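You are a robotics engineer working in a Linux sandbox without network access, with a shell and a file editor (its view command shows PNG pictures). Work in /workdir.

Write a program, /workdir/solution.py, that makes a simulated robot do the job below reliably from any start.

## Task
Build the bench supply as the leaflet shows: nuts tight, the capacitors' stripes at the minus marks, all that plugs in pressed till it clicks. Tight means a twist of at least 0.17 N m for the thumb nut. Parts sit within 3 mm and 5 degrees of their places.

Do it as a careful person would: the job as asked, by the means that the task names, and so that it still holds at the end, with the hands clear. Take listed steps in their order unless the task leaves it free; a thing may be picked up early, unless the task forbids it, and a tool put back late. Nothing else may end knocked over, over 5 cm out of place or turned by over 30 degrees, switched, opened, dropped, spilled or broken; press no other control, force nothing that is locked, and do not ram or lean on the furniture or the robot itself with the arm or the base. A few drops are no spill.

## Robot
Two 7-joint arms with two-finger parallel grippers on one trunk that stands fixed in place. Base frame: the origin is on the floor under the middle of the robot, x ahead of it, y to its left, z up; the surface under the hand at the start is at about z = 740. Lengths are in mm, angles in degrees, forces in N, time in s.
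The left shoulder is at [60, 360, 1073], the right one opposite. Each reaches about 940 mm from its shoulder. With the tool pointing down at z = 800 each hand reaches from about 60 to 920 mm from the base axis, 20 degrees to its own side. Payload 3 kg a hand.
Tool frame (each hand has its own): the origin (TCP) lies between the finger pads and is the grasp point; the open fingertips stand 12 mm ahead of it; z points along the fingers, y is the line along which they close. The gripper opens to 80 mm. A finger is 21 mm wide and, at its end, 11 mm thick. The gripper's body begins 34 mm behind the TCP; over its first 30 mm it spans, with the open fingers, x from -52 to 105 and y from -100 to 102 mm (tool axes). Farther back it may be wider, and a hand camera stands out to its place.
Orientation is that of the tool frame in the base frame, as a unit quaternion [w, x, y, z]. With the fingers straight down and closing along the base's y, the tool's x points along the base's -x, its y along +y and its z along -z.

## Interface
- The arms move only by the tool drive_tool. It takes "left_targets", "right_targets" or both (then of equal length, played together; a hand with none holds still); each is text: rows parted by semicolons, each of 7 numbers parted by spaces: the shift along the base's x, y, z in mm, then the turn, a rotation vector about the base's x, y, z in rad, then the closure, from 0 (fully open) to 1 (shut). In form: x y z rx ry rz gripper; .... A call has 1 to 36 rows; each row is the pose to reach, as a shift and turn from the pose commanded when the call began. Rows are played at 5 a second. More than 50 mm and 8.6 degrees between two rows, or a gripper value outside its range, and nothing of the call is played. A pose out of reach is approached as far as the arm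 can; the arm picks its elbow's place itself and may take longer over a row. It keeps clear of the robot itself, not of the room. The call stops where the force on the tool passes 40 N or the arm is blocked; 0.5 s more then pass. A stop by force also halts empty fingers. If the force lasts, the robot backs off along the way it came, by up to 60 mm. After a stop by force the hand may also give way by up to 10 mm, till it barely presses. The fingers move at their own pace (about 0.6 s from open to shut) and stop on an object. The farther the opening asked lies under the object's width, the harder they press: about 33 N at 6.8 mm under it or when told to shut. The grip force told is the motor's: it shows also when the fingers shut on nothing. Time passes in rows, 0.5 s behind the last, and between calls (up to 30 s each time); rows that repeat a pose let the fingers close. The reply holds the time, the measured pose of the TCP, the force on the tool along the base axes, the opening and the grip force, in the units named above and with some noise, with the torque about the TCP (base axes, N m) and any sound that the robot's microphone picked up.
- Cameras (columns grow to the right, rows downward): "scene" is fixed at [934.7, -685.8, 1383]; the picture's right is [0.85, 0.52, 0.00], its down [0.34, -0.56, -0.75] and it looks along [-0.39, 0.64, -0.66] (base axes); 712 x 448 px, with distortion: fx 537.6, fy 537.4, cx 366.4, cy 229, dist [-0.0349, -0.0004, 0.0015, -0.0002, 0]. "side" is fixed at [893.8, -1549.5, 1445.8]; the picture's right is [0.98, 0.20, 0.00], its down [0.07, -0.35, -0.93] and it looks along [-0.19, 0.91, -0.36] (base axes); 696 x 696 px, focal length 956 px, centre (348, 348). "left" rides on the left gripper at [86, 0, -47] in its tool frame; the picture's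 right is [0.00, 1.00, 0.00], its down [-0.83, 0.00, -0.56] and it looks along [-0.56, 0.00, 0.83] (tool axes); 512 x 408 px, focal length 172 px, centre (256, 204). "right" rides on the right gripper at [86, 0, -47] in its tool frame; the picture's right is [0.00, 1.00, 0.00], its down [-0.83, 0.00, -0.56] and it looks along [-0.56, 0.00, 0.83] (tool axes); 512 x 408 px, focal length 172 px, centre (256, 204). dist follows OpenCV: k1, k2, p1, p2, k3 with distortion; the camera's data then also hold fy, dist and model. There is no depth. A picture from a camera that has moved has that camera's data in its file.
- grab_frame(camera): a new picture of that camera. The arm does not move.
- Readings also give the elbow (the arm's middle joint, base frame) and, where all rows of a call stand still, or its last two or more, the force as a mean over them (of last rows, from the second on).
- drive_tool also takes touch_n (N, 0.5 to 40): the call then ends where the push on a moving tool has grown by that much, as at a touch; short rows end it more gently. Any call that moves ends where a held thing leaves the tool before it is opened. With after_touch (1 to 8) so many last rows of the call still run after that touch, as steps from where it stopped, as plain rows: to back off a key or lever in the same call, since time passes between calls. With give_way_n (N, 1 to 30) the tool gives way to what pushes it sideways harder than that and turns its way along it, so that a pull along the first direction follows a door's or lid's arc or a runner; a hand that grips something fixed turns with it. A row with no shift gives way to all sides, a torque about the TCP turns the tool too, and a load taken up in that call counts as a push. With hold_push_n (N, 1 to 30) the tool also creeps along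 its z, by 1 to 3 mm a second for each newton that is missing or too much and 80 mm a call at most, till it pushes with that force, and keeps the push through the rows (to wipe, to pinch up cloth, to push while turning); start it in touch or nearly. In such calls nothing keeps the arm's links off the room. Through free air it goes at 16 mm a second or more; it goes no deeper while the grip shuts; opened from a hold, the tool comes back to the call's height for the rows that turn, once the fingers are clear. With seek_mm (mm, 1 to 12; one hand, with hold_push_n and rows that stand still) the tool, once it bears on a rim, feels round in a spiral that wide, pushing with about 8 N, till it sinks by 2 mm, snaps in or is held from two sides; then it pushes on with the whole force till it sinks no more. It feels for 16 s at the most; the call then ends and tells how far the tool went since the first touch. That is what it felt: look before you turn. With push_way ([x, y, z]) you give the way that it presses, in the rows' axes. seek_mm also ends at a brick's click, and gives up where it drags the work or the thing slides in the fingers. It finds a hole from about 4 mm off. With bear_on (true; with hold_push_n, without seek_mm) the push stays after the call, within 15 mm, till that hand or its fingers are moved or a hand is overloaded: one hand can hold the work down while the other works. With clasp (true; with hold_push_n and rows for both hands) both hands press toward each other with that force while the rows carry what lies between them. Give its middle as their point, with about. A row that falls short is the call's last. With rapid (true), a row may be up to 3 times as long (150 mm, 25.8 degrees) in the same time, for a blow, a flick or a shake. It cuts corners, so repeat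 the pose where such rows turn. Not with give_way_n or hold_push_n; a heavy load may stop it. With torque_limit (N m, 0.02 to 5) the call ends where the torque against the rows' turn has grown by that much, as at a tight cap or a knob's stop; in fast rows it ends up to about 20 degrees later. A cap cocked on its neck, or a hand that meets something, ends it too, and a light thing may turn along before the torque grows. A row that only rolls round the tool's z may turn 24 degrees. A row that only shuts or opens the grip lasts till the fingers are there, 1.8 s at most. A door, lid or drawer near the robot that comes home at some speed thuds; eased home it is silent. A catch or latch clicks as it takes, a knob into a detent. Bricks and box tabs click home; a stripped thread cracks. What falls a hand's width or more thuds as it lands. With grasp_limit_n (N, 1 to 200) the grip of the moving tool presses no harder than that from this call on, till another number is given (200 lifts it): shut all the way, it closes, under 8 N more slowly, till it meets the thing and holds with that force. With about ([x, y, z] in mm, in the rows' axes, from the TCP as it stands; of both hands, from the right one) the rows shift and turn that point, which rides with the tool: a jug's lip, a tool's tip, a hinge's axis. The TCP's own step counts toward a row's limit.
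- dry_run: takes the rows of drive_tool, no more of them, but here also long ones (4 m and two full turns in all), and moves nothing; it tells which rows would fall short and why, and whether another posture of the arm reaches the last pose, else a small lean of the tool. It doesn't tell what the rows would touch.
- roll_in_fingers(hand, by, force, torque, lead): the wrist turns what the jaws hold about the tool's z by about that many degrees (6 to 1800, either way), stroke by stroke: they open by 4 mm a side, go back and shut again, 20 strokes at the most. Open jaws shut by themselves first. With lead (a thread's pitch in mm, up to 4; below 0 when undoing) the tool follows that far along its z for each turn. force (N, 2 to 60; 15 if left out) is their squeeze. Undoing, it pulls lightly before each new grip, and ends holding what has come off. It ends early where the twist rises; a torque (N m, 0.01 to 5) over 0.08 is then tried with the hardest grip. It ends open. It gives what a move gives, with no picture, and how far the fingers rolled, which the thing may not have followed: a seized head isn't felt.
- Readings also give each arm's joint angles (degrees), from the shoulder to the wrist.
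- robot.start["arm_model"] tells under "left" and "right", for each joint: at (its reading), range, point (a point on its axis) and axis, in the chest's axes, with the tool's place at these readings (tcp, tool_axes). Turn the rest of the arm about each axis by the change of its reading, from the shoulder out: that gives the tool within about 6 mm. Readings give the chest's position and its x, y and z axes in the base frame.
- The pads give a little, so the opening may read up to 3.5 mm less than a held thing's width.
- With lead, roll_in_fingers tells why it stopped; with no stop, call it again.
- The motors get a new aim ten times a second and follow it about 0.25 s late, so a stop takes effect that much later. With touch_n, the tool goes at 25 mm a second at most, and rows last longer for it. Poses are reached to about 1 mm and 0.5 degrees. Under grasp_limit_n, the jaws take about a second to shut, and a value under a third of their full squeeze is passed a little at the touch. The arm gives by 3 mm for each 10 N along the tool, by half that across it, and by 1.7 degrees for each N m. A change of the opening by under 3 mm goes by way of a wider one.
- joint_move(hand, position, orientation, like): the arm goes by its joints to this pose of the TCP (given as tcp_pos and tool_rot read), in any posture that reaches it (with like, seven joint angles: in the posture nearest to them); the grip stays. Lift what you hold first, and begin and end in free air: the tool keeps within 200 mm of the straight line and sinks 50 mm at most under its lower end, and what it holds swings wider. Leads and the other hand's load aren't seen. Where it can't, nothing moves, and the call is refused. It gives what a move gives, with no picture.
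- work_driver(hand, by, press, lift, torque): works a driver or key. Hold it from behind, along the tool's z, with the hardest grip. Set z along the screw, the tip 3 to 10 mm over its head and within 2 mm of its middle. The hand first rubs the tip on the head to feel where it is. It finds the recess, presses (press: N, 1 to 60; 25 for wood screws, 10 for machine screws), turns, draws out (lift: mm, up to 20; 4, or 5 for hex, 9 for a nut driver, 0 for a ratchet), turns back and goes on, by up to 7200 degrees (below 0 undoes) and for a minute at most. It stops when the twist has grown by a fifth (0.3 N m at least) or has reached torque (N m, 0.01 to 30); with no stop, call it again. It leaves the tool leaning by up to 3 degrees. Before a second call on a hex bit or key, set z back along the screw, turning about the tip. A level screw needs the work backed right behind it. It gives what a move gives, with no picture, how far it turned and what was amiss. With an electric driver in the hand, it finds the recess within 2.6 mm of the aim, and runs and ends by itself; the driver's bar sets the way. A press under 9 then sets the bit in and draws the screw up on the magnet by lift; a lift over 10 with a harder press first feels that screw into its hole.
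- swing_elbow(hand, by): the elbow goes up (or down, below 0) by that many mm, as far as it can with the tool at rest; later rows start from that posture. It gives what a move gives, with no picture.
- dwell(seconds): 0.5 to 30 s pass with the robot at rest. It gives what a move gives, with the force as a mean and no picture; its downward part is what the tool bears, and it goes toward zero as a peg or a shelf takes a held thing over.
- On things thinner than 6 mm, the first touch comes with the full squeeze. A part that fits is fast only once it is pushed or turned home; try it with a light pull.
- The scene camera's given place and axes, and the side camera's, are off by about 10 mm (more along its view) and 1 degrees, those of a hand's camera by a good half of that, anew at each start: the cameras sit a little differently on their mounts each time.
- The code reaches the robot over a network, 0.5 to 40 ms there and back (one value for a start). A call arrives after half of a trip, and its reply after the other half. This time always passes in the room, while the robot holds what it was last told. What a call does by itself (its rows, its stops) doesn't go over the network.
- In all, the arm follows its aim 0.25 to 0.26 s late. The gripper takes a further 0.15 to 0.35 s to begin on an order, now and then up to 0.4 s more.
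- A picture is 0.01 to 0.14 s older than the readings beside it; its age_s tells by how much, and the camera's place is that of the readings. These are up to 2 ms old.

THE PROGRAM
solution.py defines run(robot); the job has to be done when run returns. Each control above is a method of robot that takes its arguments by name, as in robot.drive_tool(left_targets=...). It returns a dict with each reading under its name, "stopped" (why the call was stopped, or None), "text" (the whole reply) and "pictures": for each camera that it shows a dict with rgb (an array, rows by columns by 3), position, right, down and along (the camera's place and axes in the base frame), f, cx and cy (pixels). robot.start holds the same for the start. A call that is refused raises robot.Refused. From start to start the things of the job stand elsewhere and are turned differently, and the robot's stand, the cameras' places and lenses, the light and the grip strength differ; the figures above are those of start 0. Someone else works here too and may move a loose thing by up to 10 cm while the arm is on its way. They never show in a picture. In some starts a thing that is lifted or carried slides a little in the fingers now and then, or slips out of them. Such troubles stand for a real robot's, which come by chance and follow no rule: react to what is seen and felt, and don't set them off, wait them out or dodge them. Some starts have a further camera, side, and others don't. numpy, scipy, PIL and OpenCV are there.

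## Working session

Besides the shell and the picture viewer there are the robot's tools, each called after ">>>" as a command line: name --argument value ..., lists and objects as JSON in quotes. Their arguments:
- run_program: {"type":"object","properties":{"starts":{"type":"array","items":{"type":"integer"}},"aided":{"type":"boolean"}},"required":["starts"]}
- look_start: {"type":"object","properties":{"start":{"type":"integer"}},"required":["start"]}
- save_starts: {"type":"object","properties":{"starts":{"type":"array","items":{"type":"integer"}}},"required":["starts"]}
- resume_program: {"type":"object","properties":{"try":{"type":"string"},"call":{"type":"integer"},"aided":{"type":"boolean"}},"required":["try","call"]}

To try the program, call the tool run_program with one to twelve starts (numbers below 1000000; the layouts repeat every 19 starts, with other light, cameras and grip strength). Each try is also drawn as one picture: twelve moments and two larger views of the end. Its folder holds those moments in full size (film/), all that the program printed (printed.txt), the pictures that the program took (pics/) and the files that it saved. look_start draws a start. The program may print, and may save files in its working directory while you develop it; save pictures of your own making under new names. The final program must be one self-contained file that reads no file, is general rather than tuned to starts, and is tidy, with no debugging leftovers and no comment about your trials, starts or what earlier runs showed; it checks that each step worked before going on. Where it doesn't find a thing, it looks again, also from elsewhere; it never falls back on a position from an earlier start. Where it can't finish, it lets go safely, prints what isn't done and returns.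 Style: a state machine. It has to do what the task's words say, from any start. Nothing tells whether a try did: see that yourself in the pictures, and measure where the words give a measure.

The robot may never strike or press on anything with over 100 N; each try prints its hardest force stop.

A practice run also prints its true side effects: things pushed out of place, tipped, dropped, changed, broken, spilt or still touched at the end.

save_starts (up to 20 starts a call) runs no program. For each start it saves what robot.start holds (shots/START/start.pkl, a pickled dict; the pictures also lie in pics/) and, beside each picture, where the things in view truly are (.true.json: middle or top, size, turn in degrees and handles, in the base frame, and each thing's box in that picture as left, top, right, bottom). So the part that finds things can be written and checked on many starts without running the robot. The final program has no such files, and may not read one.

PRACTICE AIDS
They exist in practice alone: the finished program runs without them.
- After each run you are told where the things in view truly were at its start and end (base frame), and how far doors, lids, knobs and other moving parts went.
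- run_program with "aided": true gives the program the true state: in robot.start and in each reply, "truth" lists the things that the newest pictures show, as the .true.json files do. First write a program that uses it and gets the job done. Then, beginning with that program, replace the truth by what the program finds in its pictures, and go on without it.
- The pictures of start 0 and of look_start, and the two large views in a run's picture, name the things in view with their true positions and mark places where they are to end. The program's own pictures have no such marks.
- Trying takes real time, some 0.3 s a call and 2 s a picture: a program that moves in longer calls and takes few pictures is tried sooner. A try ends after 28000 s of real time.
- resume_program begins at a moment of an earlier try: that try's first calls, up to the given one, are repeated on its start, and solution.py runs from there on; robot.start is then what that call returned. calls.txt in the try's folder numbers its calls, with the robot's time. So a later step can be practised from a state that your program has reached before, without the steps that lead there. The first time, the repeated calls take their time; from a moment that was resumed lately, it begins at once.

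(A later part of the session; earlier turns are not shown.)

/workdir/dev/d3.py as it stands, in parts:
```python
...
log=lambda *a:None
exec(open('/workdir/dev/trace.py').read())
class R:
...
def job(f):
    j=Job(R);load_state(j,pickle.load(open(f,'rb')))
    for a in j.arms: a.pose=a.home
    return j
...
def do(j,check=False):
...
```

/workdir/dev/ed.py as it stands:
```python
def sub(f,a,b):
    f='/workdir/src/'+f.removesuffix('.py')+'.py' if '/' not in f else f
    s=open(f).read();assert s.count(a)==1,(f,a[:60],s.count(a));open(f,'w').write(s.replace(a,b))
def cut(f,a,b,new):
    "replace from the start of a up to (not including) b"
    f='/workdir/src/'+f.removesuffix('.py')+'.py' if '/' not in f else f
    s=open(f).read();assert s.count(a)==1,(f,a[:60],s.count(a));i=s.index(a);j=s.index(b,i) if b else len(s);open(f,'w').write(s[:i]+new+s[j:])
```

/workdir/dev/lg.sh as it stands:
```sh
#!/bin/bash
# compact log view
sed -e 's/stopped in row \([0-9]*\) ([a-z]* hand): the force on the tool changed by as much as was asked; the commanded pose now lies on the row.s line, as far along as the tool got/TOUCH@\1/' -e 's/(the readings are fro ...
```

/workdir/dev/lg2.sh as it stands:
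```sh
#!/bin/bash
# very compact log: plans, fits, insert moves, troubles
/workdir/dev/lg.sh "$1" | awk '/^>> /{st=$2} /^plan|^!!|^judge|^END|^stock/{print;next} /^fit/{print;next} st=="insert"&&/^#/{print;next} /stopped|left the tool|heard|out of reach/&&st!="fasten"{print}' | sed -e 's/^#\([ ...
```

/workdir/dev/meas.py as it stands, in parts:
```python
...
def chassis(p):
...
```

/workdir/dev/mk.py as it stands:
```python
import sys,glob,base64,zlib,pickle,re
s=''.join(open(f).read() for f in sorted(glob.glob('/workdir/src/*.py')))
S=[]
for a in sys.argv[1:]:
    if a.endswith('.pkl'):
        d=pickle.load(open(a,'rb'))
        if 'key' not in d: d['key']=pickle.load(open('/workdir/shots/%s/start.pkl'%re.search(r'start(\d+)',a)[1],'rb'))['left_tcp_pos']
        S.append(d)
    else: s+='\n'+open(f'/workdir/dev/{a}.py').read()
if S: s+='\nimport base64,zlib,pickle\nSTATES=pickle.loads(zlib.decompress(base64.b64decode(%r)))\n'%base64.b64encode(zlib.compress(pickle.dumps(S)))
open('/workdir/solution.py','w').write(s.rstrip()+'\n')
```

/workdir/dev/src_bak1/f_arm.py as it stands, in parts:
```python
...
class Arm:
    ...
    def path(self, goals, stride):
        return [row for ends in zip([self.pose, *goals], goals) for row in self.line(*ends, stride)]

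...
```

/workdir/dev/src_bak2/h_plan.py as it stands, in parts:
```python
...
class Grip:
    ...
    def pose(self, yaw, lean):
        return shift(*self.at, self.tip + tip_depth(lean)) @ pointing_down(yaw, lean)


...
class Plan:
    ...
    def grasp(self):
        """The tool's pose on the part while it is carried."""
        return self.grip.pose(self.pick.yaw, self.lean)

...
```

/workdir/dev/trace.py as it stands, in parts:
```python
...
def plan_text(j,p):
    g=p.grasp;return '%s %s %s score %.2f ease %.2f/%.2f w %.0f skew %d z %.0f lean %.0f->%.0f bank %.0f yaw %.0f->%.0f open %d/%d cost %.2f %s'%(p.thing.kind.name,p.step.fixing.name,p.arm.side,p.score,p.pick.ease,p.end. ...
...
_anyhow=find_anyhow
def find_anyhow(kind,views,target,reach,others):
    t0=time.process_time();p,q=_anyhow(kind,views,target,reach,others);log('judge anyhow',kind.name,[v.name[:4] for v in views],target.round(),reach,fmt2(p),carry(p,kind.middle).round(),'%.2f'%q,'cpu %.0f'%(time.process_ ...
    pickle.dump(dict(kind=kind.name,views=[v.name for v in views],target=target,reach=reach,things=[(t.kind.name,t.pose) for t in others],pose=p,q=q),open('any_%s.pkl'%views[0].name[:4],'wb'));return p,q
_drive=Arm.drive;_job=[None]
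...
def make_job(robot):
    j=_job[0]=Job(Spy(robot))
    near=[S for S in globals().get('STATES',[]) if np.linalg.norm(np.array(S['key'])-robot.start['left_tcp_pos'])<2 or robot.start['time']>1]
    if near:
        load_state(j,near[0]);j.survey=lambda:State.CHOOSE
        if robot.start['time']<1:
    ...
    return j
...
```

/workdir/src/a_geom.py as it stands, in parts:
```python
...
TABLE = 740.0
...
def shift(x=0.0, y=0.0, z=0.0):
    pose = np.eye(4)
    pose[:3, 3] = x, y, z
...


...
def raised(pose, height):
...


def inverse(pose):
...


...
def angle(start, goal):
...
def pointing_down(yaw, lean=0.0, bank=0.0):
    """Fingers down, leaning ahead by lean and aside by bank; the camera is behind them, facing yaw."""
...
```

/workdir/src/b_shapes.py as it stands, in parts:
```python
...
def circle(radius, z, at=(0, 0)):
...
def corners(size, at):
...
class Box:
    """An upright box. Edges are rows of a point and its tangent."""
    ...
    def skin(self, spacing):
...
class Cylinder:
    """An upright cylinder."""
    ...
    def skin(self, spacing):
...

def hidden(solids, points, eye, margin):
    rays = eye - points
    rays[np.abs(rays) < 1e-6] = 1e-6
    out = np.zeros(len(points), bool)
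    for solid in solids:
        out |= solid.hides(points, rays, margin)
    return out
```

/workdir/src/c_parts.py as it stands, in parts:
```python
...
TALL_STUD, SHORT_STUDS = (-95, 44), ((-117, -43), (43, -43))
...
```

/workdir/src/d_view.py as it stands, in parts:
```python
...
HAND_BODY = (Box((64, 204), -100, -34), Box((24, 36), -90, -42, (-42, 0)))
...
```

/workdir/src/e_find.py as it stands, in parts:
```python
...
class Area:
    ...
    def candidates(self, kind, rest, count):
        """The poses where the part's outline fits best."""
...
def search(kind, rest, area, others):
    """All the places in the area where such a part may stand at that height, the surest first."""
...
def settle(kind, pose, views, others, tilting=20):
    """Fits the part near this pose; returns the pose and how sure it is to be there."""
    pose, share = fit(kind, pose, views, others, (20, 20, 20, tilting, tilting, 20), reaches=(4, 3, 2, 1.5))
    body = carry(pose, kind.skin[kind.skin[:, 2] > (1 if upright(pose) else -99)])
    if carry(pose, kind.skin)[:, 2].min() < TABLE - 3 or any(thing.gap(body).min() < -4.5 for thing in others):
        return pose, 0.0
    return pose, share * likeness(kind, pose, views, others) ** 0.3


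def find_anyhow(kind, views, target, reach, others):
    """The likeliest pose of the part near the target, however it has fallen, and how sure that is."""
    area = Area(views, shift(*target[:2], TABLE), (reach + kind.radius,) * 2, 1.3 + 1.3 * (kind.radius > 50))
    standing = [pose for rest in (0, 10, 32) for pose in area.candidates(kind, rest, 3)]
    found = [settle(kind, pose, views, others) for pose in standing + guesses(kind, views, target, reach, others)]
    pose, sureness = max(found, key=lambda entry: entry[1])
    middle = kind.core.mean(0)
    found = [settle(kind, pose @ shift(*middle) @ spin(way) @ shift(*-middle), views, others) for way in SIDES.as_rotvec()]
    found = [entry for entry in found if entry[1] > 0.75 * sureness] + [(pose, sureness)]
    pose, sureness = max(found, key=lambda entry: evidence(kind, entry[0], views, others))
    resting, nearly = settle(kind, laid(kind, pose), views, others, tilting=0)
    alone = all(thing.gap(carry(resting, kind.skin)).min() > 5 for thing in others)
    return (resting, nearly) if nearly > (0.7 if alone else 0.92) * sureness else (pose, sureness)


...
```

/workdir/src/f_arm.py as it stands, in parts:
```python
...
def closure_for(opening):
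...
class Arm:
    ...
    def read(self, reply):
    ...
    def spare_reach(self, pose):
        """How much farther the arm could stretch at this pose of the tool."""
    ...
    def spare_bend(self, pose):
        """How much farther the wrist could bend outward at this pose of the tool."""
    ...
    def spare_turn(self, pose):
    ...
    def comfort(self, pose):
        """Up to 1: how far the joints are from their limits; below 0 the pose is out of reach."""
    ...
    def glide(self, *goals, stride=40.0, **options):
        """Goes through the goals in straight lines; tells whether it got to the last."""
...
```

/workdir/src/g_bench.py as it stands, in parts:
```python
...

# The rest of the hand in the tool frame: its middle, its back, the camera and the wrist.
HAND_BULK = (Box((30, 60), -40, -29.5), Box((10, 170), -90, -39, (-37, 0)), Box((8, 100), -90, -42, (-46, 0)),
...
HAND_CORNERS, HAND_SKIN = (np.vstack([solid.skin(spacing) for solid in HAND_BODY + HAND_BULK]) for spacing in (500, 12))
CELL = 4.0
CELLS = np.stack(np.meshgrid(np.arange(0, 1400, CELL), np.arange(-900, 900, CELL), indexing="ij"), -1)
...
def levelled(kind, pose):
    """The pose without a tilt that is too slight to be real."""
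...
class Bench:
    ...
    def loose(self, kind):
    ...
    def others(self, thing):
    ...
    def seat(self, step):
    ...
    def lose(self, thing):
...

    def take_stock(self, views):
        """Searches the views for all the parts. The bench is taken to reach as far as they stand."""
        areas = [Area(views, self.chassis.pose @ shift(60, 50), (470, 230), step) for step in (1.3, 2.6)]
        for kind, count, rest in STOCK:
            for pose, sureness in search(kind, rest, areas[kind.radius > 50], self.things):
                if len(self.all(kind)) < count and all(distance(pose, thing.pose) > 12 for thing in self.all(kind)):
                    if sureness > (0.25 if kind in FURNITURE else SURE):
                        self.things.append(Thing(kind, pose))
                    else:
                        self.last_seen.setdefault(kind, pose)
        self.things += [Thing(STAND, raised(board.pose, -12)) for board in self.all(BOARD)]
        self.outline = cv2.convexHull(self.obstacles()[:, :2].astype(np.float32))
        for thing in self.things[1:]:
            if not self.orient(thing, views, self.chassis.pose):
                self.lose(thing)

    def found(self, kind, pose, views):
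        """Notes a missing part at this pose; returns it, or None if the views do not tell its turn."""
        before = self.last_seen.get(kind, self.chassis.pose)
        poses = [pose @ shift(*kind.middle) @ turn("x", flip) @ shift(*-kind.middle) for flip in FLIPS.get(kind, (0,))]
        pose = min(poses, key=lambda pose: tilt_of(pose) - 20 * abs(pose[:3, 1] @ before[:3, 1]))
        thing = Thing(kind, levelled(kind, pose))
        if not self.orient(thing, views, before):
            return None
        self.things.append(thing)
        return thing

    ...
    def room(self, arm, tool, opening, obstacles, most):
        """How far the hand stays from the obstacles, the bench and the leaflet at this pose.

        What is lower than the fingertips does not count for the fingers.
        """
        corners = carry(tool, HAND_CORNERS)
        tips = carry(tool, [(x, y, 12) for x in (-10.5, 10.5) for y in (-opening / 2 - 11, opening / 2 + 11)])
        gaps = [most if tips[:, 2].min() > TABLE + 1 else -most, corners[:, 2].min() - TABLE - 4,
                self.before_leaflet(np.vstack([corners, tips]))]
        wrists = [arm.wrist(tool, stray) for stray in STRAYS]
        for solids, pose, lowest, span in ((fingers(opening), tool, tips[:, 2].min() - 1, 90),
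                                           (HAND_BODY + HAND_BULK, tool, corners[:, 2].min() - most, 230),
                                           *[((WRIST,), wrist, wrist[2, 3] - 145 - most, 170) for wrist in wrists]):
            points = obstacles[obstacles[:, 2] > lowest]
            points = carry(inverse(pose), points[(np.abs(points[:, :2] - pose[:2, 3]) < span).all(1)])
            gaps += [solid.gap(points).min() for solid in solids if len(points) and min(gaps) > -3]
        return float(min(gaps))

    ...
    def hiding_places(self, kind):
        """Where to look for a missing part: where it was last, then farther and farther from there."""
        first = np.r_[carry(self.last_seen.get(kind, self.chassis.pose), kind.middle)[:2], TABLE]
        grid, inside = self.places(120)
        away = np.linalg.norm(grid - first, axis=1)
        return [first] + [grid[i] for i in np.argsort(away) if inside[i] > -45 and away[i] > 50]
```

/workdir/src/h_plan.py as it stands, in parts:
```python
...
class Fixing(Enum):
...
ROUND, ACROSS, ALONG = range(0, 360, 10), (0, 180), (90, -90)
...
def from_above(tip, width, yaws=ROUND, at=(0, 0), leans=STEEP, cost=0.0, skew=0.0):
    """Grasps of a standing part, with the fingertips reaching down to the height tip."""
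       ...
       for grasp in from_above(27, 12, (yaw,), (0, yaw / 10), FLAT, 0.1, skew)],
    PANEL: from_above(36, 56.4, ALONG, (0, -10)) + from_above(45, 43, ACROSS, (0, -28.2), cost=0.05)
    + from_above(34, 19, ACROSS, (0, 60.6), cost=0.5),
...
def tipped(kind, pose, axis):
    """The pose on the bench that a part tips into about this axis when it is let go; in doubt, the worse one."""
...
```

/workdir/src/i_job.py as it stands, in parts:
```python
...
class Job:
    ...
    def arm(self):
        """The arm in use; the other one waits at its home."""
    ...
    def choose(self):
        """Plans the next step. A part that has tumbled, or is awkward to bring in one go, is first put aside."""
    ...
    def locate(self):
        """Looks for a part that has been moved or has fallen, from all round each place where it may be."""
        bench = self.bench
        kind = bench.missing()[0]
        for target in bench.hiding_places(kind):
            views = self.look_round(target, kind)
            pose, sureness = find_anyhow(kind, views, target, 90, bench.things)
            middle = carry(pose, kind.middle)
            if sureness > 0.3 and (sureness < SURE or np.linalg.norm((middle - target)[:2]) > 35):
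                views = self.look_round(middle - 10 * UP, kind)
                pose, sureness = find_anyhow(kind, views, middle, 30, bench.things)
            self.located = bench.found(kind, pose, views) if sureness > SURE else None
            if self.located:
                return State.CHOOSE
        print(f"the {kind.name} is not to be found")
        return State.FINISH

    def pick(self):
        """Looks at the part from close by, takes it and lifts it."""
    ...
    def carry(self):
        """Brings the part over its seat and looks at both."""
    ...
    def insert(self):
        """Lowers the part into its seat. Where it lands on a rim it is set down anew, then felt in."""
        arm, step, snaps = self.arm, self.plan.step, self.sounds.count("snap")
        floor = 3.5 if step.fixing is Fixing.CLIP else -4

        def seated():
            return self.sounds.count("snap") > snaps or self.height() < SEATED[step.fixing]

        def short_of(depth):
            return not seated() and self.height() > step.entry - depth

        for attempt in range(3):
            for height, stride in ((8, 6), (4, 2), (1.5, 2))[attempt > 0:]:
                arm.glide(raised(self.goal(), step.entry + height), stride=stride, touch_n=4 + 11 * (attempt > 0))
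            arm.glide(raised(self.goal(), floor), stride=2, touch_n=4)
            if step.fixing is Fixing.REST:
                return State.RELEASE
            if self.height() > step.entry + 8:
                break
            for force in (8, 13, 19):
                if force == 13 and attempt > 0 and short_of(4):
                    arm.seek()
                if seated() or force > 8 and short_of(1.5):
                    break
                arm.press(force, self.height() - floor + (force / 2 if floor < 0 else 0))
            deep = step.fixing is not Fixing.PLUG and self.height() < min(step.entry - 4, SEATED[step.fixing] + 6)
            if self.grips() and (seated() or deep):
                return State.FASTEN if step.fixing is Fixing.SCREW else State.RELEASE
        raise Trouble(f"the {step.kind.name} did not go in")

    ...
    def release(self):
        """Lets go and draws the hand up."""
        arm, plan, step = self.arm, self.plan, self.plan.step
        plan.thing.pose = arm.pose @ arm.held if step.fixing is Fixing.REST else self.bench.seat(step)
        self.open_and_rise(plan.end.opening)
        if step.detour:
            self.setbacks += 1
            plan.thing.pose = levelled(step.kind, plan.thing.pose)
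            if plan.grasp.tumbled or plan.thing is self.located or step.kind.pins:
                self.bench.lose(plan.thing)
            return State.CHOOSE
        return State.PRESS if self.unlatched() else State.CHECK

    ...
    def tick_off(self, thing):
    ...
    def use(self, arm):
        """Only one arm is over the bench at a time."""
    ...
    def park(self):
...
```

>>> run_program --starts '[32]'

```text
start 32: the program ran to its end; ended at 316 s after 127 calls; force stops 0; side effects: none; picture: runs/029_start32/film.png
truly, at the start (base frame, mm): supply chassis middle [600.0, -53.0, 774.0], turned -50.0 degrees; ring transformer middle [385.0, 94.0, 755.0], turned -45.0 degrees; clamp disc middle [418.0, 24.0, 746.0], turned -45.0 degrees; board spacer middle [526.0, 119.0, 747.0], turned -21.0 degrees; board spacer middle [511.0, 152.0, 747.0], turned -35.0 degrees; regulator board middle [576.0, 187.0, 757.0], turned -45.0 degrees; cooling fan middle [921.0, -146.0, 760.0], turned -58.0 degrees; thumb nut middle [434.0, 161.0, 748.0], turned -46.0 degrees; thumb nut middle [469.0, 121.0, 748.0], turned -51.0 degrees; thumb nut middle [484.0, 76.0, 748.0], turned -50.0 degrees; smoothing capacitor middle [732.0, -286.0, 765.0], turned -45.0 degrees; smoothing capacitor middle [770.0, -325.0, 765.0], turned -45.0 degrees; square rectifier middle [694.0, -248.0, 755.0], turned -45.0 degrees; cube relay middle [750.0, -192.0, 780.0], turned -45.0 degrees; fuse carrier middle [786.0, -228.0, 765.0], turned -45.0 degrees; heat sink middle [824.0, -265.0, 791.0], turned -45.0 degrees
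truly, at the end (base frame, mm): supply chassis middle [600.0, -53.0, 774.0], turned -50.0 degrees; ring transformer middle [385.0, 94.0, 755.0], turned -45.0 degrees; clamp disc middle [418.0, 24.0, 746.0], turned -45.0 degrees; board spacer middle [526.0, 119.0, 747.0], turned -21.0 degrees; board spacer middle [511.0, 152.0, 747.0], turned -35.0 degrees; regulator board middle [576.0, 187.0, 757.0], turned -45.0 degrees; cooling fan middle [921.0, -146.0, 760.0], turned -58.0 degrees; thumb nut middle [434.0, 161.0, 748.0], turned -46.0 degrees; thumb nut middle [469.0, 121.0, 748.0], turned -51.0 degrees; thumb nut middle [484.0, 76.0, 748.0], turned -50.0 degrees; smoothing capacitor middle [732.0, -286.0, 765.0], turned -45.0 degrees; smoothing capacitor middle [770.0, -325.0, 765.0], turned -45.0 degrees; square rectifier middle [694.0, -248.0, 755.0], turned -45.0 degrees; cube relay middle [750.0, -192.0, 780.0], turned -45.0 degrees; fuse carrier middle [786.0, -228.0, 765.0], turned -45.0 degrees; heat sink middle [824.0, -265.0, 791.0], turned -45.0 degrees
13 (-1,-41):-24.4 (1,-55):-23.2 (-1,-71):-25.3 (1,-85):-30.6 (0,-97):-34.0 (-1,-111):-39.0 (18,-57):-26.2 (27,-57):-29.7 (36,-56):-36.0 (47,-56):-44.7- (-17,-55):-25.0 (-30,-57):-30.8 (-37,-56):-35.6 (-48,-57):-46.2- (-27,-90):-33.9 (-40,-90):-43.8- (28,-90):-33.9 (-19,-1):-34.2 (-33,2):-45.0- (-43,3):-41.8- (-54,-1):-42.8- (19,0):-34.1 (36,1):-43.8- (50,0):-44.0- (70,0):-46.5- (90,-1):-44.9- (50,-30):-45.0- (50,30):-43.5- (0,42):-31.1 (0,55):-30.1 (0,72):-32.7 (0,83):-34.0 (1,98):-34.2 (19,57):-32.8 (-16,56):-32.3
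50 (1,70):-32.3 (1,90):-34.2 (0,0):-30.0 (-1,15):-34.0
```

```bash
cd /workdir
cat > dev/x31.py <<'E'
def run(robot):
    j=make_job(robot);b=j.bench;arm=[a for a in j.arms if a.side=='right'][0];j.use(arm)
    C=b.chassis.pose;stud=carry(C,(*TALL_STUD,69));d=C[:3,:3]@np.array([.35,-.94,0]);out=[];pts=[]
    arm.closure=closure_for(13)
    for x,y in [(0,-42),(0,-56),(0,-70),(0,-85),(0,-98),(0,-106),(0,-112),(0,-117),(28,-56),(-28,-56),(-30,-90),(-36,-90),(-28,0),(-33,0),(28,0),(33,0),(0,42),(0,56),(0,70),(0,85),(0,98),(0,106),(0,112),(28,56),(-28,56)]:
        yaw=math.degrees(math.atan2(-d[1],-d[0])-math.atan2(y,-x))
        R=pointing_down(yaw);p=stud-R[:3,:3]@(x,y,0)
        T=shift(p[0],p[1],TABLE+56)@R
        arm.glide(raised(arm.pose,TABLE+100-arm.pose[2,3]),raised(T,44));arm.glide(T)
        arm.glide(raised(T,-33),stride=2,touch_n=4)
        l=carry(inverse(arm.pose),stud);out.append('(%d,%d):%.1f%s'%(*l[:2].round(),l[2],'' if arm.stopped else '-'))
    print(' '.join(out))
    obstacles=np.vstack([t.skin() for t in b.things]);obstacles=obstacles[np.linalg.norm((obstacles-stud)[:,:2],axis=1)>5]
    for lean,bank,probes in ((-45,0,[(-42,-54,-41),(-55,-54,-60),(-42,54,-48),(-55,54,-66),(-32,0,-36),(-45,0,-48),(-52,0,-70),(-55,0,-95),(-35,-95,-40),(-35,95,-40),(-45,-25,-48),(-45,25,-48)]),
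                      (30,0,[(35,-54,-35),(52,-54,-53),(35,54,-42),(32,0,-36),(50,0,-40),(70,0,-42),(86,0,-47),(100,0,-56),(86,20,-47),(86,-20,-47),(60,35,-45),(60,-35,-45),(86,35,-50),(86,-35,-50)])):
        out=[]
        for p in probes:
            T=[shift(*stud)@pointing_down(yaw,lean,bank)@shift(*-np.array(p)) for yaw in range(0,360,10)]
            T=[(min(b.room(arm,raised(t,-12),13.,obstacles,15.),14)-angle(t,arm.pose)/60,t) for t in T if arm.comfort(t)>.7]
            T=max(T,key=lambda e:e[0],default=(-9,None))
            if T[0]<2: out.append('%s x'%(p,));continue
            T=T[1];arm.glide(raised(arm.pose,TABLE+160-arm.pose[2,3]),raised(T,TABLE+160-T[2,3]))
            if not arm.glide(raised(T,25)): out.append('%s unreach'%(p,));continue
            arm.glide(raised(T,-12),stride=2,touch_n=4)
            l=carry(inverse(arm.pose),stud);out.append('(%.0f,%.0f,%.0f)%s'%(*l,'' if arm.stopped else '-'))
        print(lean,bank,' '.join(out))
    arm.glide(raised(arm.pose,80));j.park()
E
python3 dev/mk.py hook trace x31 runs/028_start32/st_039.pkl; grep -h "joint" runs/029_start32/log.txt | cut -c1-330; grep -n "" runs/029_start32/joints.txt | sed -n '1,6p;$p'
```

```text
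   #1 t=2 joint r n=1 last=[] {'position': [350.0, -400.0, 1050.0], 'orientation': [6.123233995736766e-17, 0.0, 1.0, 0.0], 'like': [0, -48, 0, 163, 0, 65, 0]} -> 350.0 -400.3 310.2 F[0.6, 0.0, 0.2] M[-0.01, 0.0, -0.02] op 80.0 g 0 
   #3 t=6 joint l n=1 last=[] {'position': [600.0, 20.0, 995.0], 'orientation': [5.886030295369092e-17, 0.27563735581699916, 0.9612616959383189, -1.6877920276336408e-17], 'like': [32, 20, 0, 103, 0, 57, 0]} -> 599.9 20.1 255.4 F[0.3, 0.3, 0.3] M[-0.03, -0.02, -0.04] op 79.9 g 0 
   #124 t=309 joint l n=1 last=[] {'position': [350.0, 400.0, 1050.0], 'orientation': [6.123233995736766e-17, 0.0, 1.0, 0.0], 'like': [0, -48, 0, 163, 0, 65, 0]} -> 349.8 400.3 310.6 F[-0.2, 0.1, 0.4] M[0.02, 0.0, 0.0] op 50.0 g 0 
   #125 t=312 joint r n=1 last=[] {'position': [600.0, -20.0, 995.0], 'orientation': [5.886030295369092e-17, -0.27563735581699916, 0.9612616959383189, 1.6877920276336408e-17], 'like': [32, 20, 0, 103, 0, 57, 0]} -> 600.2 -19.8 255.3 F[0.6, -0.3, 0.1] M[0.0, 0.02, -0.02] op 80.0 g 0 
   #127 t=316 joint r n=1 last=[] {'position': [350.0, -400.0, 1050.0], 'orientation': [6.123233995736766e-17, 0.0, 1.0, 0.0], 'like': [0, -48, 0, 163, 0, 65, 0]} -> 349.8 -400.0 309.5 F[-0.4, 0.2, 0.4] M[0.04, -0.02, 0.03] op 80.0 g 0 
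1:right [350.0, -400.3, 1050.2] [0.002, -0.001, 1.0, -0.002] [-3.3, -47.9, -4.3, 163.0, -3.7, 64.6, -4.7] [-120.6, -357.0, 1345.0]
2:left [600.0, 18.7, 994.9] [0.001, 0.276, 0.961, 0.0] [20.0, 20.1, 13.6, 103.5, -5.6, 56.9, 3.8] [226.9, 278.8, 1341.9]
3:left [599.9, 20.1, 995.4] [0.001, 0.276, 0.961, 0.0] [29.8, 19.5, 2.6, 103.7, -1.0, 56.7, 0.8] [215.8, 266.6, 1340.2]
4:left [551.1, 11.9, 838.9] [0.0, 0.968, -0.25, 0.003] [0.9, 34.8, 35.2, 114.6, -31.1, 39.9, -153.2] [295.1, 310.3, 1293.3]
5:left [551.2, 7.9, 803.1] [0.001, 0.967, -0.254, -0.002] [4.3, 39.0, 31.4, 112.9, -32.5, 37.2, -152.8] [313.0, 296.5, 1273.5]
6:left [551.9, 11.4, 784.6] [0.0, 0.967, -0.254, -0.002] [5.1, 41.0, 30.0, 112.5, -34.0, 35.6, -152.1] [316.6, 294.8, 1264.8]
127:right [349.8, -400.0, 1049.5] [0.0, -0.001, 1.0, 0.0] [-3.6, -47.7, -4.1, 163.0, -3.4, 64.6, -5.0] [-120.0, -353.9, 1347.5]
```

>>> run_program --starts '[32]'

```text
start 32: the program ran to its end; ended at 430 s after 164 calls; force stops 0; side effects: none; picture: runs/030_start32/film.png
truly, at the start (base frame, mm): supply chassis middle [600.0, -53.0, 774.0], turned -50.0 degrees; ring transformer middle [385.0, 94.0, 755.0], turned -45.0 degrees; clamp disc middle [418.0, 24.0, 746.0], turned -45.0 degrees; board spacer middle [526.0, 119.0, 747.0], turned -21.0 degrees; board spacer middle [511.0, 152.0, 747.0], turned -35.0 degrees; regulator board middle [576.0, 187.0, 757.0], turned -45.0 degrees; cooling fan middle [921.0, -146.0, 760.0], turned -58.0 degrees; thumb nut middle [434.0, 161.0, 748.0], turned -46.0 degrees; thumb nut middle [469.0, 121.0, 748.0], turned -51.0 degrees; thumb nut middle [484.0, 76.0, 748.0], turned -50.0 degrees; smoothing capacitor middle [732.0, -286.0, 765.0], turned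 -45.0 degrees; smoothing capacitor middle [770.0, -325.0, 765.0], turned -45.0 degrees; square rectifier middle [694.0, -248.0, 755.0], turned -45.0 degrees; cube relay middle [750.0, -192.0, 780.0], turned -45.0 degrees; fuse carrier middle [786.0, -228.0, 765.0], turned -45.0 degrees; heat sink middle [824.0, -265.0, 791.0], turned -45.0 degrees
truly, at the end (base frame, mm): supply chassis middle [600.0, -53.0, 774.0], turned -50.0 degrees; ring transformer middle [385.0, 94.0, 755.0], turned -45.0 degrees; clamp disc middle [418.0, 24.0, 746.0], turned -45.0 degrees; board spacer middle [526.0, 119.0, 747.0], turned -21.0 degrees; board spacer middle [511.0, 152.0, 747.0], turned -35.0 degrees; regulator board middle [576.0, 187.0, 757.0], turned -45.0 degrees; cooling fan middle [921.0, -146.0, 760.0], turned -58.0 degrees; thumb nut middle [434.0, 161.0, 748.0], turned -46.0 degrees; thumb nut middle [469.0, 121.0, 748.0], turned -51.0 degrees; thumb nut middle [484.0, 76.0, 748.0], turned -50.0 degrees; smoothing capacitor middle [732.0, -286.0, 765.0], turned -45.0 degrees; smoothing capacitor middle [770.0, -325.0, 765.0], turned -45.0 degrees; square rectifier middle [694.0, -248.0, 755.0], turned -45.0 degrees; cube relay middle [750.0, -192.0, 780.0], turned -45.0 degrees; fuse carrier middle [786.0, -228.0, 765.0], turned -45.0 degrees; heat sink middle [824.0, -265.0, 791.0], turned -45.0 degrees
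(0,-40):-31.5 (-1,-55):-30.2 (-1,-70):-32.5 (1,-85):-34.1 (0,-99):-34.0 (0,-107):-42.1 (0,-112):-39.2 (-2,-117):-38.7 (26,-55):-34.1 (-28,-55):-34.1 (-31,-90):-33.9 (-36,-88):-45.1- (-28,0):-33.9 (-34,0):-44.1- (27,0):-34.1 (32,0):-33.8 (0,41):-24.7 (-1,56):-23.0 (1,69):-24.4 (2,83):-29.6 (1,98):-34.1 (0,106):-45.9- (1,111):-39.9 (28,54):-30.4 (-28,56):-29.1
-45 0 (-37,-53,-46) (-50,-54,-65) (-45,54,-45) (-56,54,-67) (-33,0,-36) (-45,1,-44) (-53,-1,-71) (-54,-0,-96) (-32,-94,-41) (-32,94,-44) (-36,-26,-55) (-41,24,-52)
30 0 (33,-52,-39) (48,-54,-58) (38,54,-39) (32,0,-35) (45,-2,-50)- (64,0,-52)- (78,-1,-57)- (100,-3,-54) (79,21,-60)- (80,-20,-56)- (51,34,-55)- (54,-36,-56)- (81,34,-60)- (78,-34,-59)-
```

```bash
cd /workdir
grep -h -A8 "^plan panel" runs/02[68]*/log.txt | grep "grasp_limit" | sed -e 's/.*-> [-0-9.]* [-0-9.]* \([-0-9.]*\) .* op/\1/' | tr '\n' ';'
python3 - <<'E'
import sys;sys.path.insert(0,'dev')
from ed import *
sub('b_shapes',"def hidden(solids,",'''class Ball:
    def __init__(self, radius, middle):
        self.radius, self.middle = radius, np.array(middle, float)

    def gap(self, points):
        return np.linalg.norm(points - self.middle, axis=1) - self.radius

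    def skin(self, spacing):
        angles = np.linspace(0, np.pi, math.ceil(np.pi * self.radius / spacing) + 1)
        return self.middle + np.vstack([circle(self.radius * math.sin(a), self.radius * math.cos(a))[:, :3] for a in angles])


def hidden(solids,''')
cut('g_bench',"# The rest of the hand in the tool frame","CELL = 4.0",'''# The rest of the hand in the tool frame: its middle, the camera and the wrist, and a bulge on either side.
HAND_BULK = (Box((24, 24), -40, -29.5), Box((56, 50), -90, -48, (60, 0)), Box((17, 50), -90, -53, (96.5, 0)),
             Box((110, 110), -260, -100))
BULGES = {side: (Ball(59.5, (0, y, -82.5)), Ball(55, (0, -y, -85))) for side, y in (("left", -55), ("right", 55))}
WRIST, STRAYS = Cylinder(58, -58, 132), (-33, 0, 33)
HAND_SKIN = np.vstack([solid.skin(14.0) for solid in HAND_BODY + HAND_BULK + BULGES["left"][:1] + BULGES["right"][:1]])
HAND_CORNERS = HAND_SKIN[ConvexHull(HAND_SKIN).vertices]
''')
sub('g_bench',"(HAND_BODY + HAND_BULK, tool, corners[:, 2].min() - most, 230),","(HAND_BODY + HAND_BULK + BULGES[arm.side], tool, corners[:, 2].min() - most, 230),")
sub('h_plan',"from_above(45, 43, ACROSS, (0, -28.2), cost=0.05)","from_above(46.5, 44, ACROSS, (0, -28.2), cost=0.05)")
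sub('e_find',"any(thing.gap(body).min() < -4.5 for thing in others):\n        return pose, 0.0","any(thing.gap(body).min() < -6.5 for thing in others):\n        return pose, 0.0")
sub('i_job','''floor = 3.5 if step.fixing is Fixing.CLIP else -4''','''floor = {Fixing.CLIP: 3.5, Fixing.REST: -9}.get(step.fixing, -4)''')
sub('i_job','''        plan.thing.pose = arm.pose @ arm.held if step.fixing is Fixing.REST else self.bench.seat(step)
''','''        resting = step.fixing is Fixing.REST
        plan.thing.pose = tipped(step.kind, arm.pose @ arm.held, arm.pose[:3, 1]) if resting else self.bench.seat(step)
''')
sub('i_job','''            plan.thing.pose = levelled(step.kind, plan.thing.pose)
''','')
E
for d in runs/02[68]_*; do s=${d##*start}; echo "$((s%19)) $s $(ls $d/st_* | head -1)"; done | sort -n | tr '\n' ';'; ls dev/st
dev/lg2.sh runs/028_start37/log.txt 200 | grep -A22 "^plan fan" | head -60
```

```text
59.9 41.3 g 44 stops so far: 1, the hardest at 40 N;47.4 55.3 g 28 ;58.7 41.6 g 28 ;58.8 41.8 g 44 ;47.7 55.0 g 44 ;47.5 55.1 g 26 ;48.4 55.5 g 21 ;48.4 55.2 g 37 ;57.9 41.6 g 41 ;47.7 54.8 g 43 ;58.7 41.9 g 24 ;57.3 41.9 g 42 ;57.2 41.7 g 33 ;56.1 46.7 g 32 stops so far: 1, the hardest at 40 N;57.8 42.0 g 32 stops so far: 1, the hardest at 40 N;48.4 55.3 g 25 ;49.9 55.0 g 29 ;57.5 41.5 g 43 ;48.5 55.0 g 33 ;0 19 runs/028_start19/st_039.pkl;1 20 runs/026_start20/st_039.pkl;2 21 runs/028_start21/st_039.pkl;3 22 runs/026_start22/st_039.pkl;3 41 runs/028_start41/st_039.pkl;4 23 runs/026_start23/st_039.pkl;5 24 runs/026_start24/st_039.pkl;6 25 runs/026_start25/st_039.pkl;7 26 runs/028_start26/st_039.pkl;8 27 runs/026_start27/st_039.pkl;9 28 runs/026_start28/st_039.pkl;10 29 runs/028_start29/st_039.pkl;11 30 runs/026_start30/st_039.pkl;12 31 runs/028_start31/st_039.pkl;13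 32 runs/028_start32/st_039.pkl;14 33 runs/028_start33/st_039.pkl;15 34 runs/028_start34/st_039.pkl;16 35 runs/028_start35/st_039.pkl;17 36 runs/028_start36/st_039.pkl;18 37 runs/028_start37/st_039.pkl;0.pkl
1.pkl
10.pkl
11.pkl
12.pkl
14.pkl
2.pkl
3.pkl
4.pkl
5.pkl
6.pkl
7.pkl
8.pkl
9.pkl
last
plan fan REST right score -0.29 ease 0.60/1.00 w 12 skew -24 z 43 lean -45->-45 bank 0 yaw 206->120 open 41/24 cost 0.37 [919.4 -134.1 0.0 | yaw -40.3 tilt 0.0] cpu 2
judge pick fan [-0.7 -0.6 0. ] 2.0 0.44
slid fan [-0.2 0. 0.3] [0. 0. 0.] 0.29
slid fan [-0.1 -0. -0.3] [0. 0. 0.] 0.43
slid fan [-0. -0. 0.] [0. 0. 0.] 0.45
hold fan [1.3 -0. 1.5] [0. 1. 0.] 0.77
#400 {t4} F[-0.2, 0.2, -0.4] op 11.2 err [0.7 -1.3 8.1] [0.3 -0.1 0.2]
#401 {t4} F[1.4, -0.1, -0.9] op 11.2 err [1.7 1.2 5.7] [-0.1 0.2 0. ]
#402 {t4} F[0.3, 0.2, -0.5] op 11.2 err [-1.7 -0.2 1.1] [-0. 0.3 0.2]
#403 {t4} F[0.2, -0.3, -0.4] op 11.2 err [0.8 1.4 -3.2] [-0.1 -0.2 -0.2]
plan fan STACK right score 0.95 ease 1.00/1.00 w 41 skew 0 z 36 lean 0->0 bank 0 yaw 30->133 open 53/53 cost 0.00 [436.6 127.1 -3.2 | yaw -150.2 tilt 0.0] cpu 0
judge pick fan [-3.1 0.8 0. ] -3.3 0.58
slid fan [0. -0. -0.4] [0. 0. 0.] 0.13
slid fan [-0.1 -0. 0. ] [0. 0. 0.] 0.31
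slid fan [-0. -0. 0.] [0. 0. 0.] 0.11
hold fan [-1. 0. 0.4] [0. -1. -0.1] 0.50
fit follow_chassis chassis [0.4 -0.3 0. ] [0. 0. -0.2] 0.66
#415 {t4} F[0.3, 0.4, -0.4] op 40.2 err [0.2 0.9 20.1] [0.2 0.1 0.4]
#416 {t4} F[0.4, 0.1, -0.1] op 40.2 err [0.2 -0.8 16.7] [-0.3 -0.2 -0.1]
#417 {t4} F[0.5, -0.9, 0.0] op 40.2 err [-0.6 0.2 14.5] [0.1 0.2 0. ]
#418 {t4} F[0.0, -0.9, 0.2] op 40.2 TOUCH@7 err [-1.7 0.9 6.8] [0.1 0.2 0. ]
#419 {t8} F[-0.1, -0.9, 0.7] op 40.2 TOUCH@6 err [-0.9 -0.1 6.8] [0.1 0.2 0. ]
#420 {t13} F[0.0, 0.0, -0.1] op 40.2 TOUCH@8 err [-1. 0.2 6.7] [-0.3 -0.1 -0.1]
#421 {t19} F[1.1, 0.2, 0.8] op 40.2 TOUCH@9 err [-0.2 0.7 6.6] [-0.3 -0.4 -0.1]
judge check fan [0.4 0.7 0. ] 0.3 0.20
!! TROUBLE check Trouble(the fan is not seen in its place)
judge anyhow fan [w058, w059, w060, w061] [661. -50. 740.] 90 [640.3 -26.0 35.2 | yaw -49.9 tilt 105.4] [654. -40. 770.] 0.44 cpu 10
judge anyhow fan [w062, w063, w064, w065] [654. -40. 770.] 30 [663.8 -5.4 24.8 | yaw 41.7 tilt 85.3] [650. 9. 767.] 0.30 cpu 9
judge anyhow fan [w066, w067, w068, w069] [599. -49. 740.] 90 [580.4 -124.4 30.8 | yaw 38.6 tilt 90.6] [595. -139. 771.] 0.20 cpu 11
judge anyhow fan [w070, w071, w072, w073] [687. 33. 740.] 90 [649.9 -17.8 29.9 | yaw 126.9 tilt 96.4] [664. -33. 768.] 0.37 cpu 9
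judge anyhow fan [w074, w075, w076, w077] [664. -33. 768.] 30 [667.9 -25.3 34.0 | yaw 13.1 tilt 91.5] [653. -39. 773.] 0.55 cpu 9
judge located fan [665.1 -52.1 23.3 | yaw -48.1 tilt 60.3]
plan fan REST right score -0.42 ease 1.00/1.00 w 41 skew 0 z 19 lean -0->-30 bank -2 yaw 133->150 open 53/53 cost 0.01 [665.1 -52.1 23.3 | yaw -48.1 tilt 60.3] cpu 15
slid fan [1.4 0. 0.1] [0. 0. 0.] 0.28
slid fan [0.9 -0.1 -0.1] [0. 0. 0.] 0.42
slid fan [-1.9 0. -0.2] [0. 0. 0.] 0.19
hold fan [1.1 -0. -0. ] [0. -3.7 0.8] 0.78
#476 {t4} F[-0.8, -0.4, -0.4] op 40.1 err [0.2 -0.5 8. ] [-0.1 0. 0.1]
#477 {t4} F[1.2, -0.7, 0.1] op 40.1 err [-0.2 -0.8 4. ] [-0.1 0. 0.1]
#478 {t4} F[-0.5, -0.5, -0.2] op 40.1 err [0.1 0.2 1.5] [-0.2 -0.4 0.1]
#479 {t4} F[0.0, -0.9, 1.5] op 40.1 TOUCH@5 err [-0.3 0.5 -2.7] [-0.1 0.3 -0.3]
judge anyhow fan [w079, w080, w081, w082] [436. 127. 740.] 90 [447.4 145.1 6.1 | yaw 60.2 tilt 90.0] [437. 127. 746.] 0.82 cpu 8
judge located fan [419.4 137.5 6.1 | yaw 150.2 tilt 90.0]
plan fan REST right score -0.44 ease 1.00/1.00 w 41 skew 0 z 12 lean 0->0 bank -0 yaw -30->90 open 53/53 cost 0.00 [419.4 137.5 6.1 | yaw 150.2 tilt 90.0] cpu 12
slid fan [0. 0.2 0.1] [0. 0. 0.] 0.57
slid fan [0.9 -0. 0. ] [0. 0. 0.] 0.11
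slid fan [0.8 0. 0. ] [0. 0. 0.] 0.08
hold fan [-0. -0.3 -0.1] [-0. 0.7 1.1] 0.66
#498 {t4} F[-0.2, -0.5, 0.1] op 39.7 err [0.6 0.9 7.3] [0.2 0.4 -0.1]
#499 {t4} F[-0.3, 0.0, 0.2] op 39.7 err [-0.7 0.8 4.8] [0.2 -0.2 -0. ]
#500 {t4} F[0.1, -0.3, 0.5] op 39.7 err [0.4 -1.1 0.9] [0.2 -0.2 -0. ]
#501 {t4} F[-0.7, -0.5, -0.2] op 39.7 TOUCH@3 err [0.3 -1. 0.5] [0.2 -0.2 -0. ]
judge anyhow fan [w084, w085, w086, w087] [435. 126. 740.] 90 [436.7 104.9 6.0 | yaw -88.8 tilt 90.0] [436. 125. 746.] 0.69 cpu 8
judge located fan [436.7 104.9 6.0 | yaw -88.8 tilt 90.0]
plan fan REST left score -0.16 ease 0.58/1.00 w 41 skew 0 z 37 lean 31->-53 bank -0 yaw -89->-60 open 53/53 cost 0.20 [436.7 104.9 6.0 | yaw -88.8 tilt 90.0] cpu 6
slid fan [0.3 0. -0.5] [0. 0. 0.] 0.72
slid fan [0.1 -0.1 1. ] [0. 0. 0.] 0.13
slid fan [0.1 -0.1 0.9] [0. 0. 0.] 0.12
hold fan [-0.5 -0. 0.7] [-0. 1.8 0.4] 0.90
#521 {t4} F[1.1, -0.1, 0.7] op 39.6 err [-0.5 0.8 7.6] [0.1 0.3 0.1]
```

```bash
cd /workdir && python3 - <<'E'
import sys;sys.path.insert(0,'dev')
from ed import *
sub('i_job','''        resting = step.fixing is Fixing.REST
        plan.thing.pose = tipped(step.kind, arm.pose @ arm.held, arm.pose[:3, 1]) if resting else self.bench.seat(step)
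''','''        plan.thing.pose = arm.pose @ arm.held if step.fixing is Fixing.REST else self.bench.seat(step)
''')
sub('i_job','''            if plan.grasp.tumbled or plan.thing is self.located or step.kind.pins:
                self.bench.lose(plan.thing)
''','''            self.bench.lose(plan.thing)
''')
sub('e_find','''def find_anyhow(kind, views, target, reach, others):
    """The likeliest pose of the part near the target, however it has fallen, and how sure that is."""''','''def find_anyhow(kind, views, target, reach, others, hint):
    """The likeliest pose of the part near the target or the hint, however it has fallen, and how sure that is."""''')
sub('e_find',"    standing = [pose for rest in (0, 10, 32) for pose in area.candidates(kind, rest, 3)]","    standing = [hint] + [pose for rest in (0, 10, 32) for pose in area.candidates(kind, rest, 3)]")
sub('i_job',"find_anyhow(kind, views, target, 90, bench.things)","find_anyhow(kind, views, target, 90, bench.things, bench.last_pose(kind))")
sub('i_job',"find_anyhow(kind, views, middle, 30, bench.things)","find_anyhow(kind, views, middle, 30, bench.things, pose)")
sub('g_bench',"    def take_stock(self, views):",'''    def last_pose(self, kind):
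        return self.last_seen.get(kind, self.chassis.pose)

    def take_stock(self, views):''')
sub('g_bench',"before = self.last_seen.get(kind, self.chassis.pose)","before = self.last_pose(kind)")
sub('g_bench',"carry(self.last_seen.get(kind, self.chassis.pose), kind.middle)","carry(self.last_pose(kind), kind.middle)")
sub('/workdir/dev/trace.py',"def find_anyhow(kind,views,target,reach,others):\n    t0=time.process_time();p,q=_anyhow(kind,views,target,reach,others)","def find_anyhow(kind,views,target,reach,others,hint):\n    t0=time.process_time();p,q=_anyhow(kind,views,target,reach,others,hint)")
sub('/workdir/dev/trace.py',"reach=reach,things","reach=reach,hint=hint,things")
E
for d in runs/02[68]_*; do s=${d##*start}; cp $d/st_039.pkl dev/st/$((s%19)).pkl; done
export OMP_NUM_THREADS=1; (python3 dev/d3.py dev/st/{0..9}.pkl > /tmp/a1 2>&1 &  python3 dev/d3.py dev/st/{10..18}.pkl > /tmp/a2 2>&1; wait); cat /tmp/a1 /tmp/a2 | python3 -c "
import sys,re
for l in sys.stdin:
    h,_,r=l.partition('s ');print(h,[x.strip() for x in r.split(';') if not re.search(r' [lr]0\.[789]',x)])"
```

```text
0 19 ['tran l0.03', 'capa r0.60/-24', 'blue r0.18/-31']
1 16 ['tran l0.03', 'capa r0.60/-24', 'REST-fan r0.03/-38w12', 'mete r0.58/24', 'blue r-0.13/-31']
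2 16 ['tran l0.03', 'capa r0.58/-24', 'REST-fan r0.17/17w12', 'blue r0.00/-31']
3 12 ['tran l0.03', 'capa r0.63/-24', 'blue r-0.23/-31']
4 8 ['tran l0.03', 'capa r0.60/-24']
5 9 ['tran l0.03', 'capa r0.61/-24', 'REST-fan r0.42/-38w41', 'mete r0.61/24']
6 9 ['tran l0.03', 'capa r0.59/-24']
7 10 ['tran l0.03', 'capa r0.60/-24', 'REST-fan r-0.18/-45w12', 'blue r0.66/-24']
8 8 ['tran l0.03', 'capa r0.61/-24', 'REST-fan r-0.51/-45w12']
9 11 ['tran l0.03', 'capa r0.61/-24', 'REST-fan r0.53/-24w41']
10 14 ['tran l0.03', 'capa r0.59/-24']
11 15 ['tran l0.03', 'capa r0.60/-24', 'REST-fan r0.07/-45w12', 'blue r0.51/-24']
12 18 ['tran l0.03', 'capa r0.56/-31', 'REST-fan r0.20/-45w12', 'mete r0.69/10', 'blue r-0.54/-45']
13 20 ['tran l0.03', 'capa r0.60/-24', 'REST-fan r-0.11/-45w12', 'blue r0.68/10']
14 14 ['tran l0.03', 'capa r0.60/-24', 'blue r0.62/-24']
15 18 ['tran l0.03', 'capa r0.61/-24', 'REST-fan r0.52/24w12', 'blue r-0.45/-45']
16 18 ['tran l0.03', 'capa r0.59/-24', 'REST-fan r0.46/-31w41', 'blue r0.55']
17 14 ['tran l0.03', 'capa r0.57/-31', 'REST-fan r-0.39/-45w12', 'blue r0.37/-31']
18 10 ['tran l0.03', 'capa r0.57/-24', 'REST-fan r-0.25/-45w12']
```

```bash
cd /workdir && cat dev/d4.py | head -30; cat > dev/d6.py <<'E'
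# details of plans for a kind over layouts: d6.py kindname files...
exec(open('/workdir/dev/d3.py').read().split("if __name__")[0])
name=sys.argv[1]
for f in sys.argv[2:]:
    j=job(f);b=j.bench
    while j.todo:
        if not j.todo[0].kind.name.startswith(name):
            t=b.loose(j.todo[0].kind)[0];t.pose=b.seat(j.todo[0]);j.tick_off(t);continue
        try: j.choose()
        except Trouble: print(f,'NONE');break
        p=j.plan;a=p.arm;T=p.approach
        print(f[7:-4],plan_text(j,p))
        for nm,T,w in(('pick',p.approach,p.pick.opening),('end',b.seat(p.step)@p.grasp.pose,p.end.opening)):
            print('     ',nm,'reach %.0f turn %.0f bend %.0f'%(a.spare_reach(T),a.spare_turn(T),a.spare_bend(T)),[(t.kind.name,round(g,1)) for t in b.others(p.thing) for g in[b.room(a,T,w,t.skin(),12.)] if g<9])
        do(j)
        if not j.todo or not j.todo[0].kind.name.startswith(name): break
E
export OMP_NUM_THREADS=1; python3 dev/d6.py blue dev/st/{0,1,2,3,12,15,17}.pkl;  python3 dev/d6.py fan dev/st/{8,17,18}.pkl
```

```text
exec(open('/workdir/dev/d3.py').read().split("if __name__")[0])
for f in sys.argv[1:]:
    j=job(f);b=j.bench
    while j.todo:
        j.choose();p=j.plan
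        if p.score<0.3 and p.thing.kind is not RING:
            a=p.arm;T=p.approach;O=b.obstacles(p.thing)
            print(f[7:-4],plan_text(j,p)[:110],'reach %.0f turn %.0f bend %.0f room %.1f'%(a.spare_reach(T),a.spare_turn(T),a.spare_bend(T),b.room(a,T,p.pick.opening,O,30)),[round(WRIST.gap(carry(inverse(a.wrist(T,s)),O)).min()) for s in STRAYS],flush=True)
        do(j)
0 blue knob CLIP right score 0.13 ease 0.57/0.87 w 20 skew 0 z 24 lean -31->-31 bank 0 yaw 200->200 open 32/32 cost 0.29 [880.1 -87.5 0.0 | yaw -39.6 tilt 0.0]
      pick reach 14 turn 27 bend 46 [('red knob', 5.3)]
      end reach 250 turn 28 bend 12 [('red knob', 7.1)]
1 blue knob CLIP right score -0.17 ease 0.20/0.96 w 20 skew 0 z 19 lean -31->-31 bank 0 yaw 209->209 open 32/32 cost 0.19 [893.6 -106.9 0.0 | yaw -41.4 tilt 0.0]
      pick reach 5 turn 16 bend 50 [('red knob', 5.1)]
      end reach 273 turn 18 bend 10 []
2 blue knob CLIP right score -0.04 ease 0.33/0.83 w 20 skew 0 z 19 lean -31->-31 bank 0 yaw 207->207 open 32/32 cost 0.19 [889.8 -104.3 0.0 | yaw -43.3 tilt 0.0]
      pick reach 8 turn 18 bend 48 []
      end reach 286 turn 16 bend 8 []
3 blue knob CLIP right score -0.27 ease 0.20/1.00 w 20 skew 0 z 24 lean -31->-31 bank 0 yaw 199->79 open 32/32 cost 0.29 [896.5 -108.1 0.0 | yaw -41.4 tilt 0.0]
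      pick reach 5 turn 27 bend 50 [('meter', 7.5), ('red knob', 3.9)]
      end reach 149 turn 157 bend 84 []
12 blue knob CLIP right score -0.58 ease 0.02/0.94 w 20 skew 0 z 24 lean -45->-45 bank 0 yaw 222->82 open 32/32 cost 0.37 [912.3 -125.9 0.0 | yaw -48.0 tilt 0.0]
      pick reach 0 turn -3 bend 42 []
      end reach 106 turn 157 bend 99 [('red knob', 7.6)]
15 blue knob CLIP right score -0.53 ease 0.09/0.74 w 20 skew 0 z 24 lean -45->-45 bank 0 yaw 229->69 open 32/32 cost 0.37 [906.8 -122.6 0.0 | yaw -51.3 tilt 0.0]
      pick reach 2 turn -10 bend 43 []
      end reach 86 turn 161 bend 108 [('meter', 6.2)]
17 blue knob CLIP right score 0.33 ease 0.75/1.00 w 20 skew 0 z 24 lean -31->-31 bank 0 yaw 204->84 open 32/32 cost 0.29 [893.6 -154.5 0.0 | yaw -46.4 tilt 0.0]
      pick reach 19 turn 18 bend 45 [('red knob', 8.4)]
      end reach 161 turn 152 bend 80 [('red knob', 8.8)]
8 fan REST right score -0.58 ease 0.37/1.00 w 12 skew -24 z 43 lean -45->-45 bank 0 yaw 216->120 open 41/24 cost 0.37 [930.7 -197.9 0.0 | yaw -29.7 tilt 0.0]
      pick reach 9 turn -2 bend 37 [('test rig', 7.6)]
      end reach 182 turn 153 bend 83 []
8 fan STACK right score 0.95 ease 1.00/1.00 w 41 skew 0 z 36 lean 0->0 bank 0 yaw 30->130 open 53/53 cost 0.00 [404.4 49.1 0.0 | yaw -150.0 tilt 0.0]
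      pick reach 263 turn 99 bend 46 []
      end reach 139 turn 105 bend 61 []
17 fan REST right score -0.45 ease 0.47/1.00 w 12 skew -24 z 43 lean -45->-45 bank 0 yaw 195->120 open 41/24 cost 0.37 [940.3 -211.4 0.0 | yaw -50.9 tilt 0.0]
      pick reach 12 turn 22 bend 31 []
      end reach 86 turn 150 bend 94 []
17 fan STACK right score 0.91 ease 0.97/1.00 w 41 skew 0 z 36 lean 0->0 bank 0 yaw 30->134 open 53/53 cost 0.00 [480.3 120.6 0.0 | yaw -150.0 tilt 0.0]
      pick reach 161 turn 100 bend 58 [('thumb nut', 7.8)]
      end reach 149 turn 101 bend 60 []
18 fan REST right score -0.31 ease 0.60/1.00 w 12 skew -24 z 43 lean -45->-45 bank 0 yaw 206->120 open 41/24 cost 0.37 [919.4 -134.1 0.0 | yaw -40.3 tilt 0.0]
      pick reach 15 turn 15 bend 30 []
      end reach 101 turn 153 bend 94 []
18 fan STACK right score 0.95 ease 1.00/1.00 w 41 skew 0 z 36 lean 0->0 bank 0 yaw 30->133 open 53/53 cost 0.00 [436.8 125.7 0.0 | yaw -150.0 tilt 0.0]
      pick reach 185 turn 97 bend 55 []
      end reach 123 turn 103 bend 64 []
```

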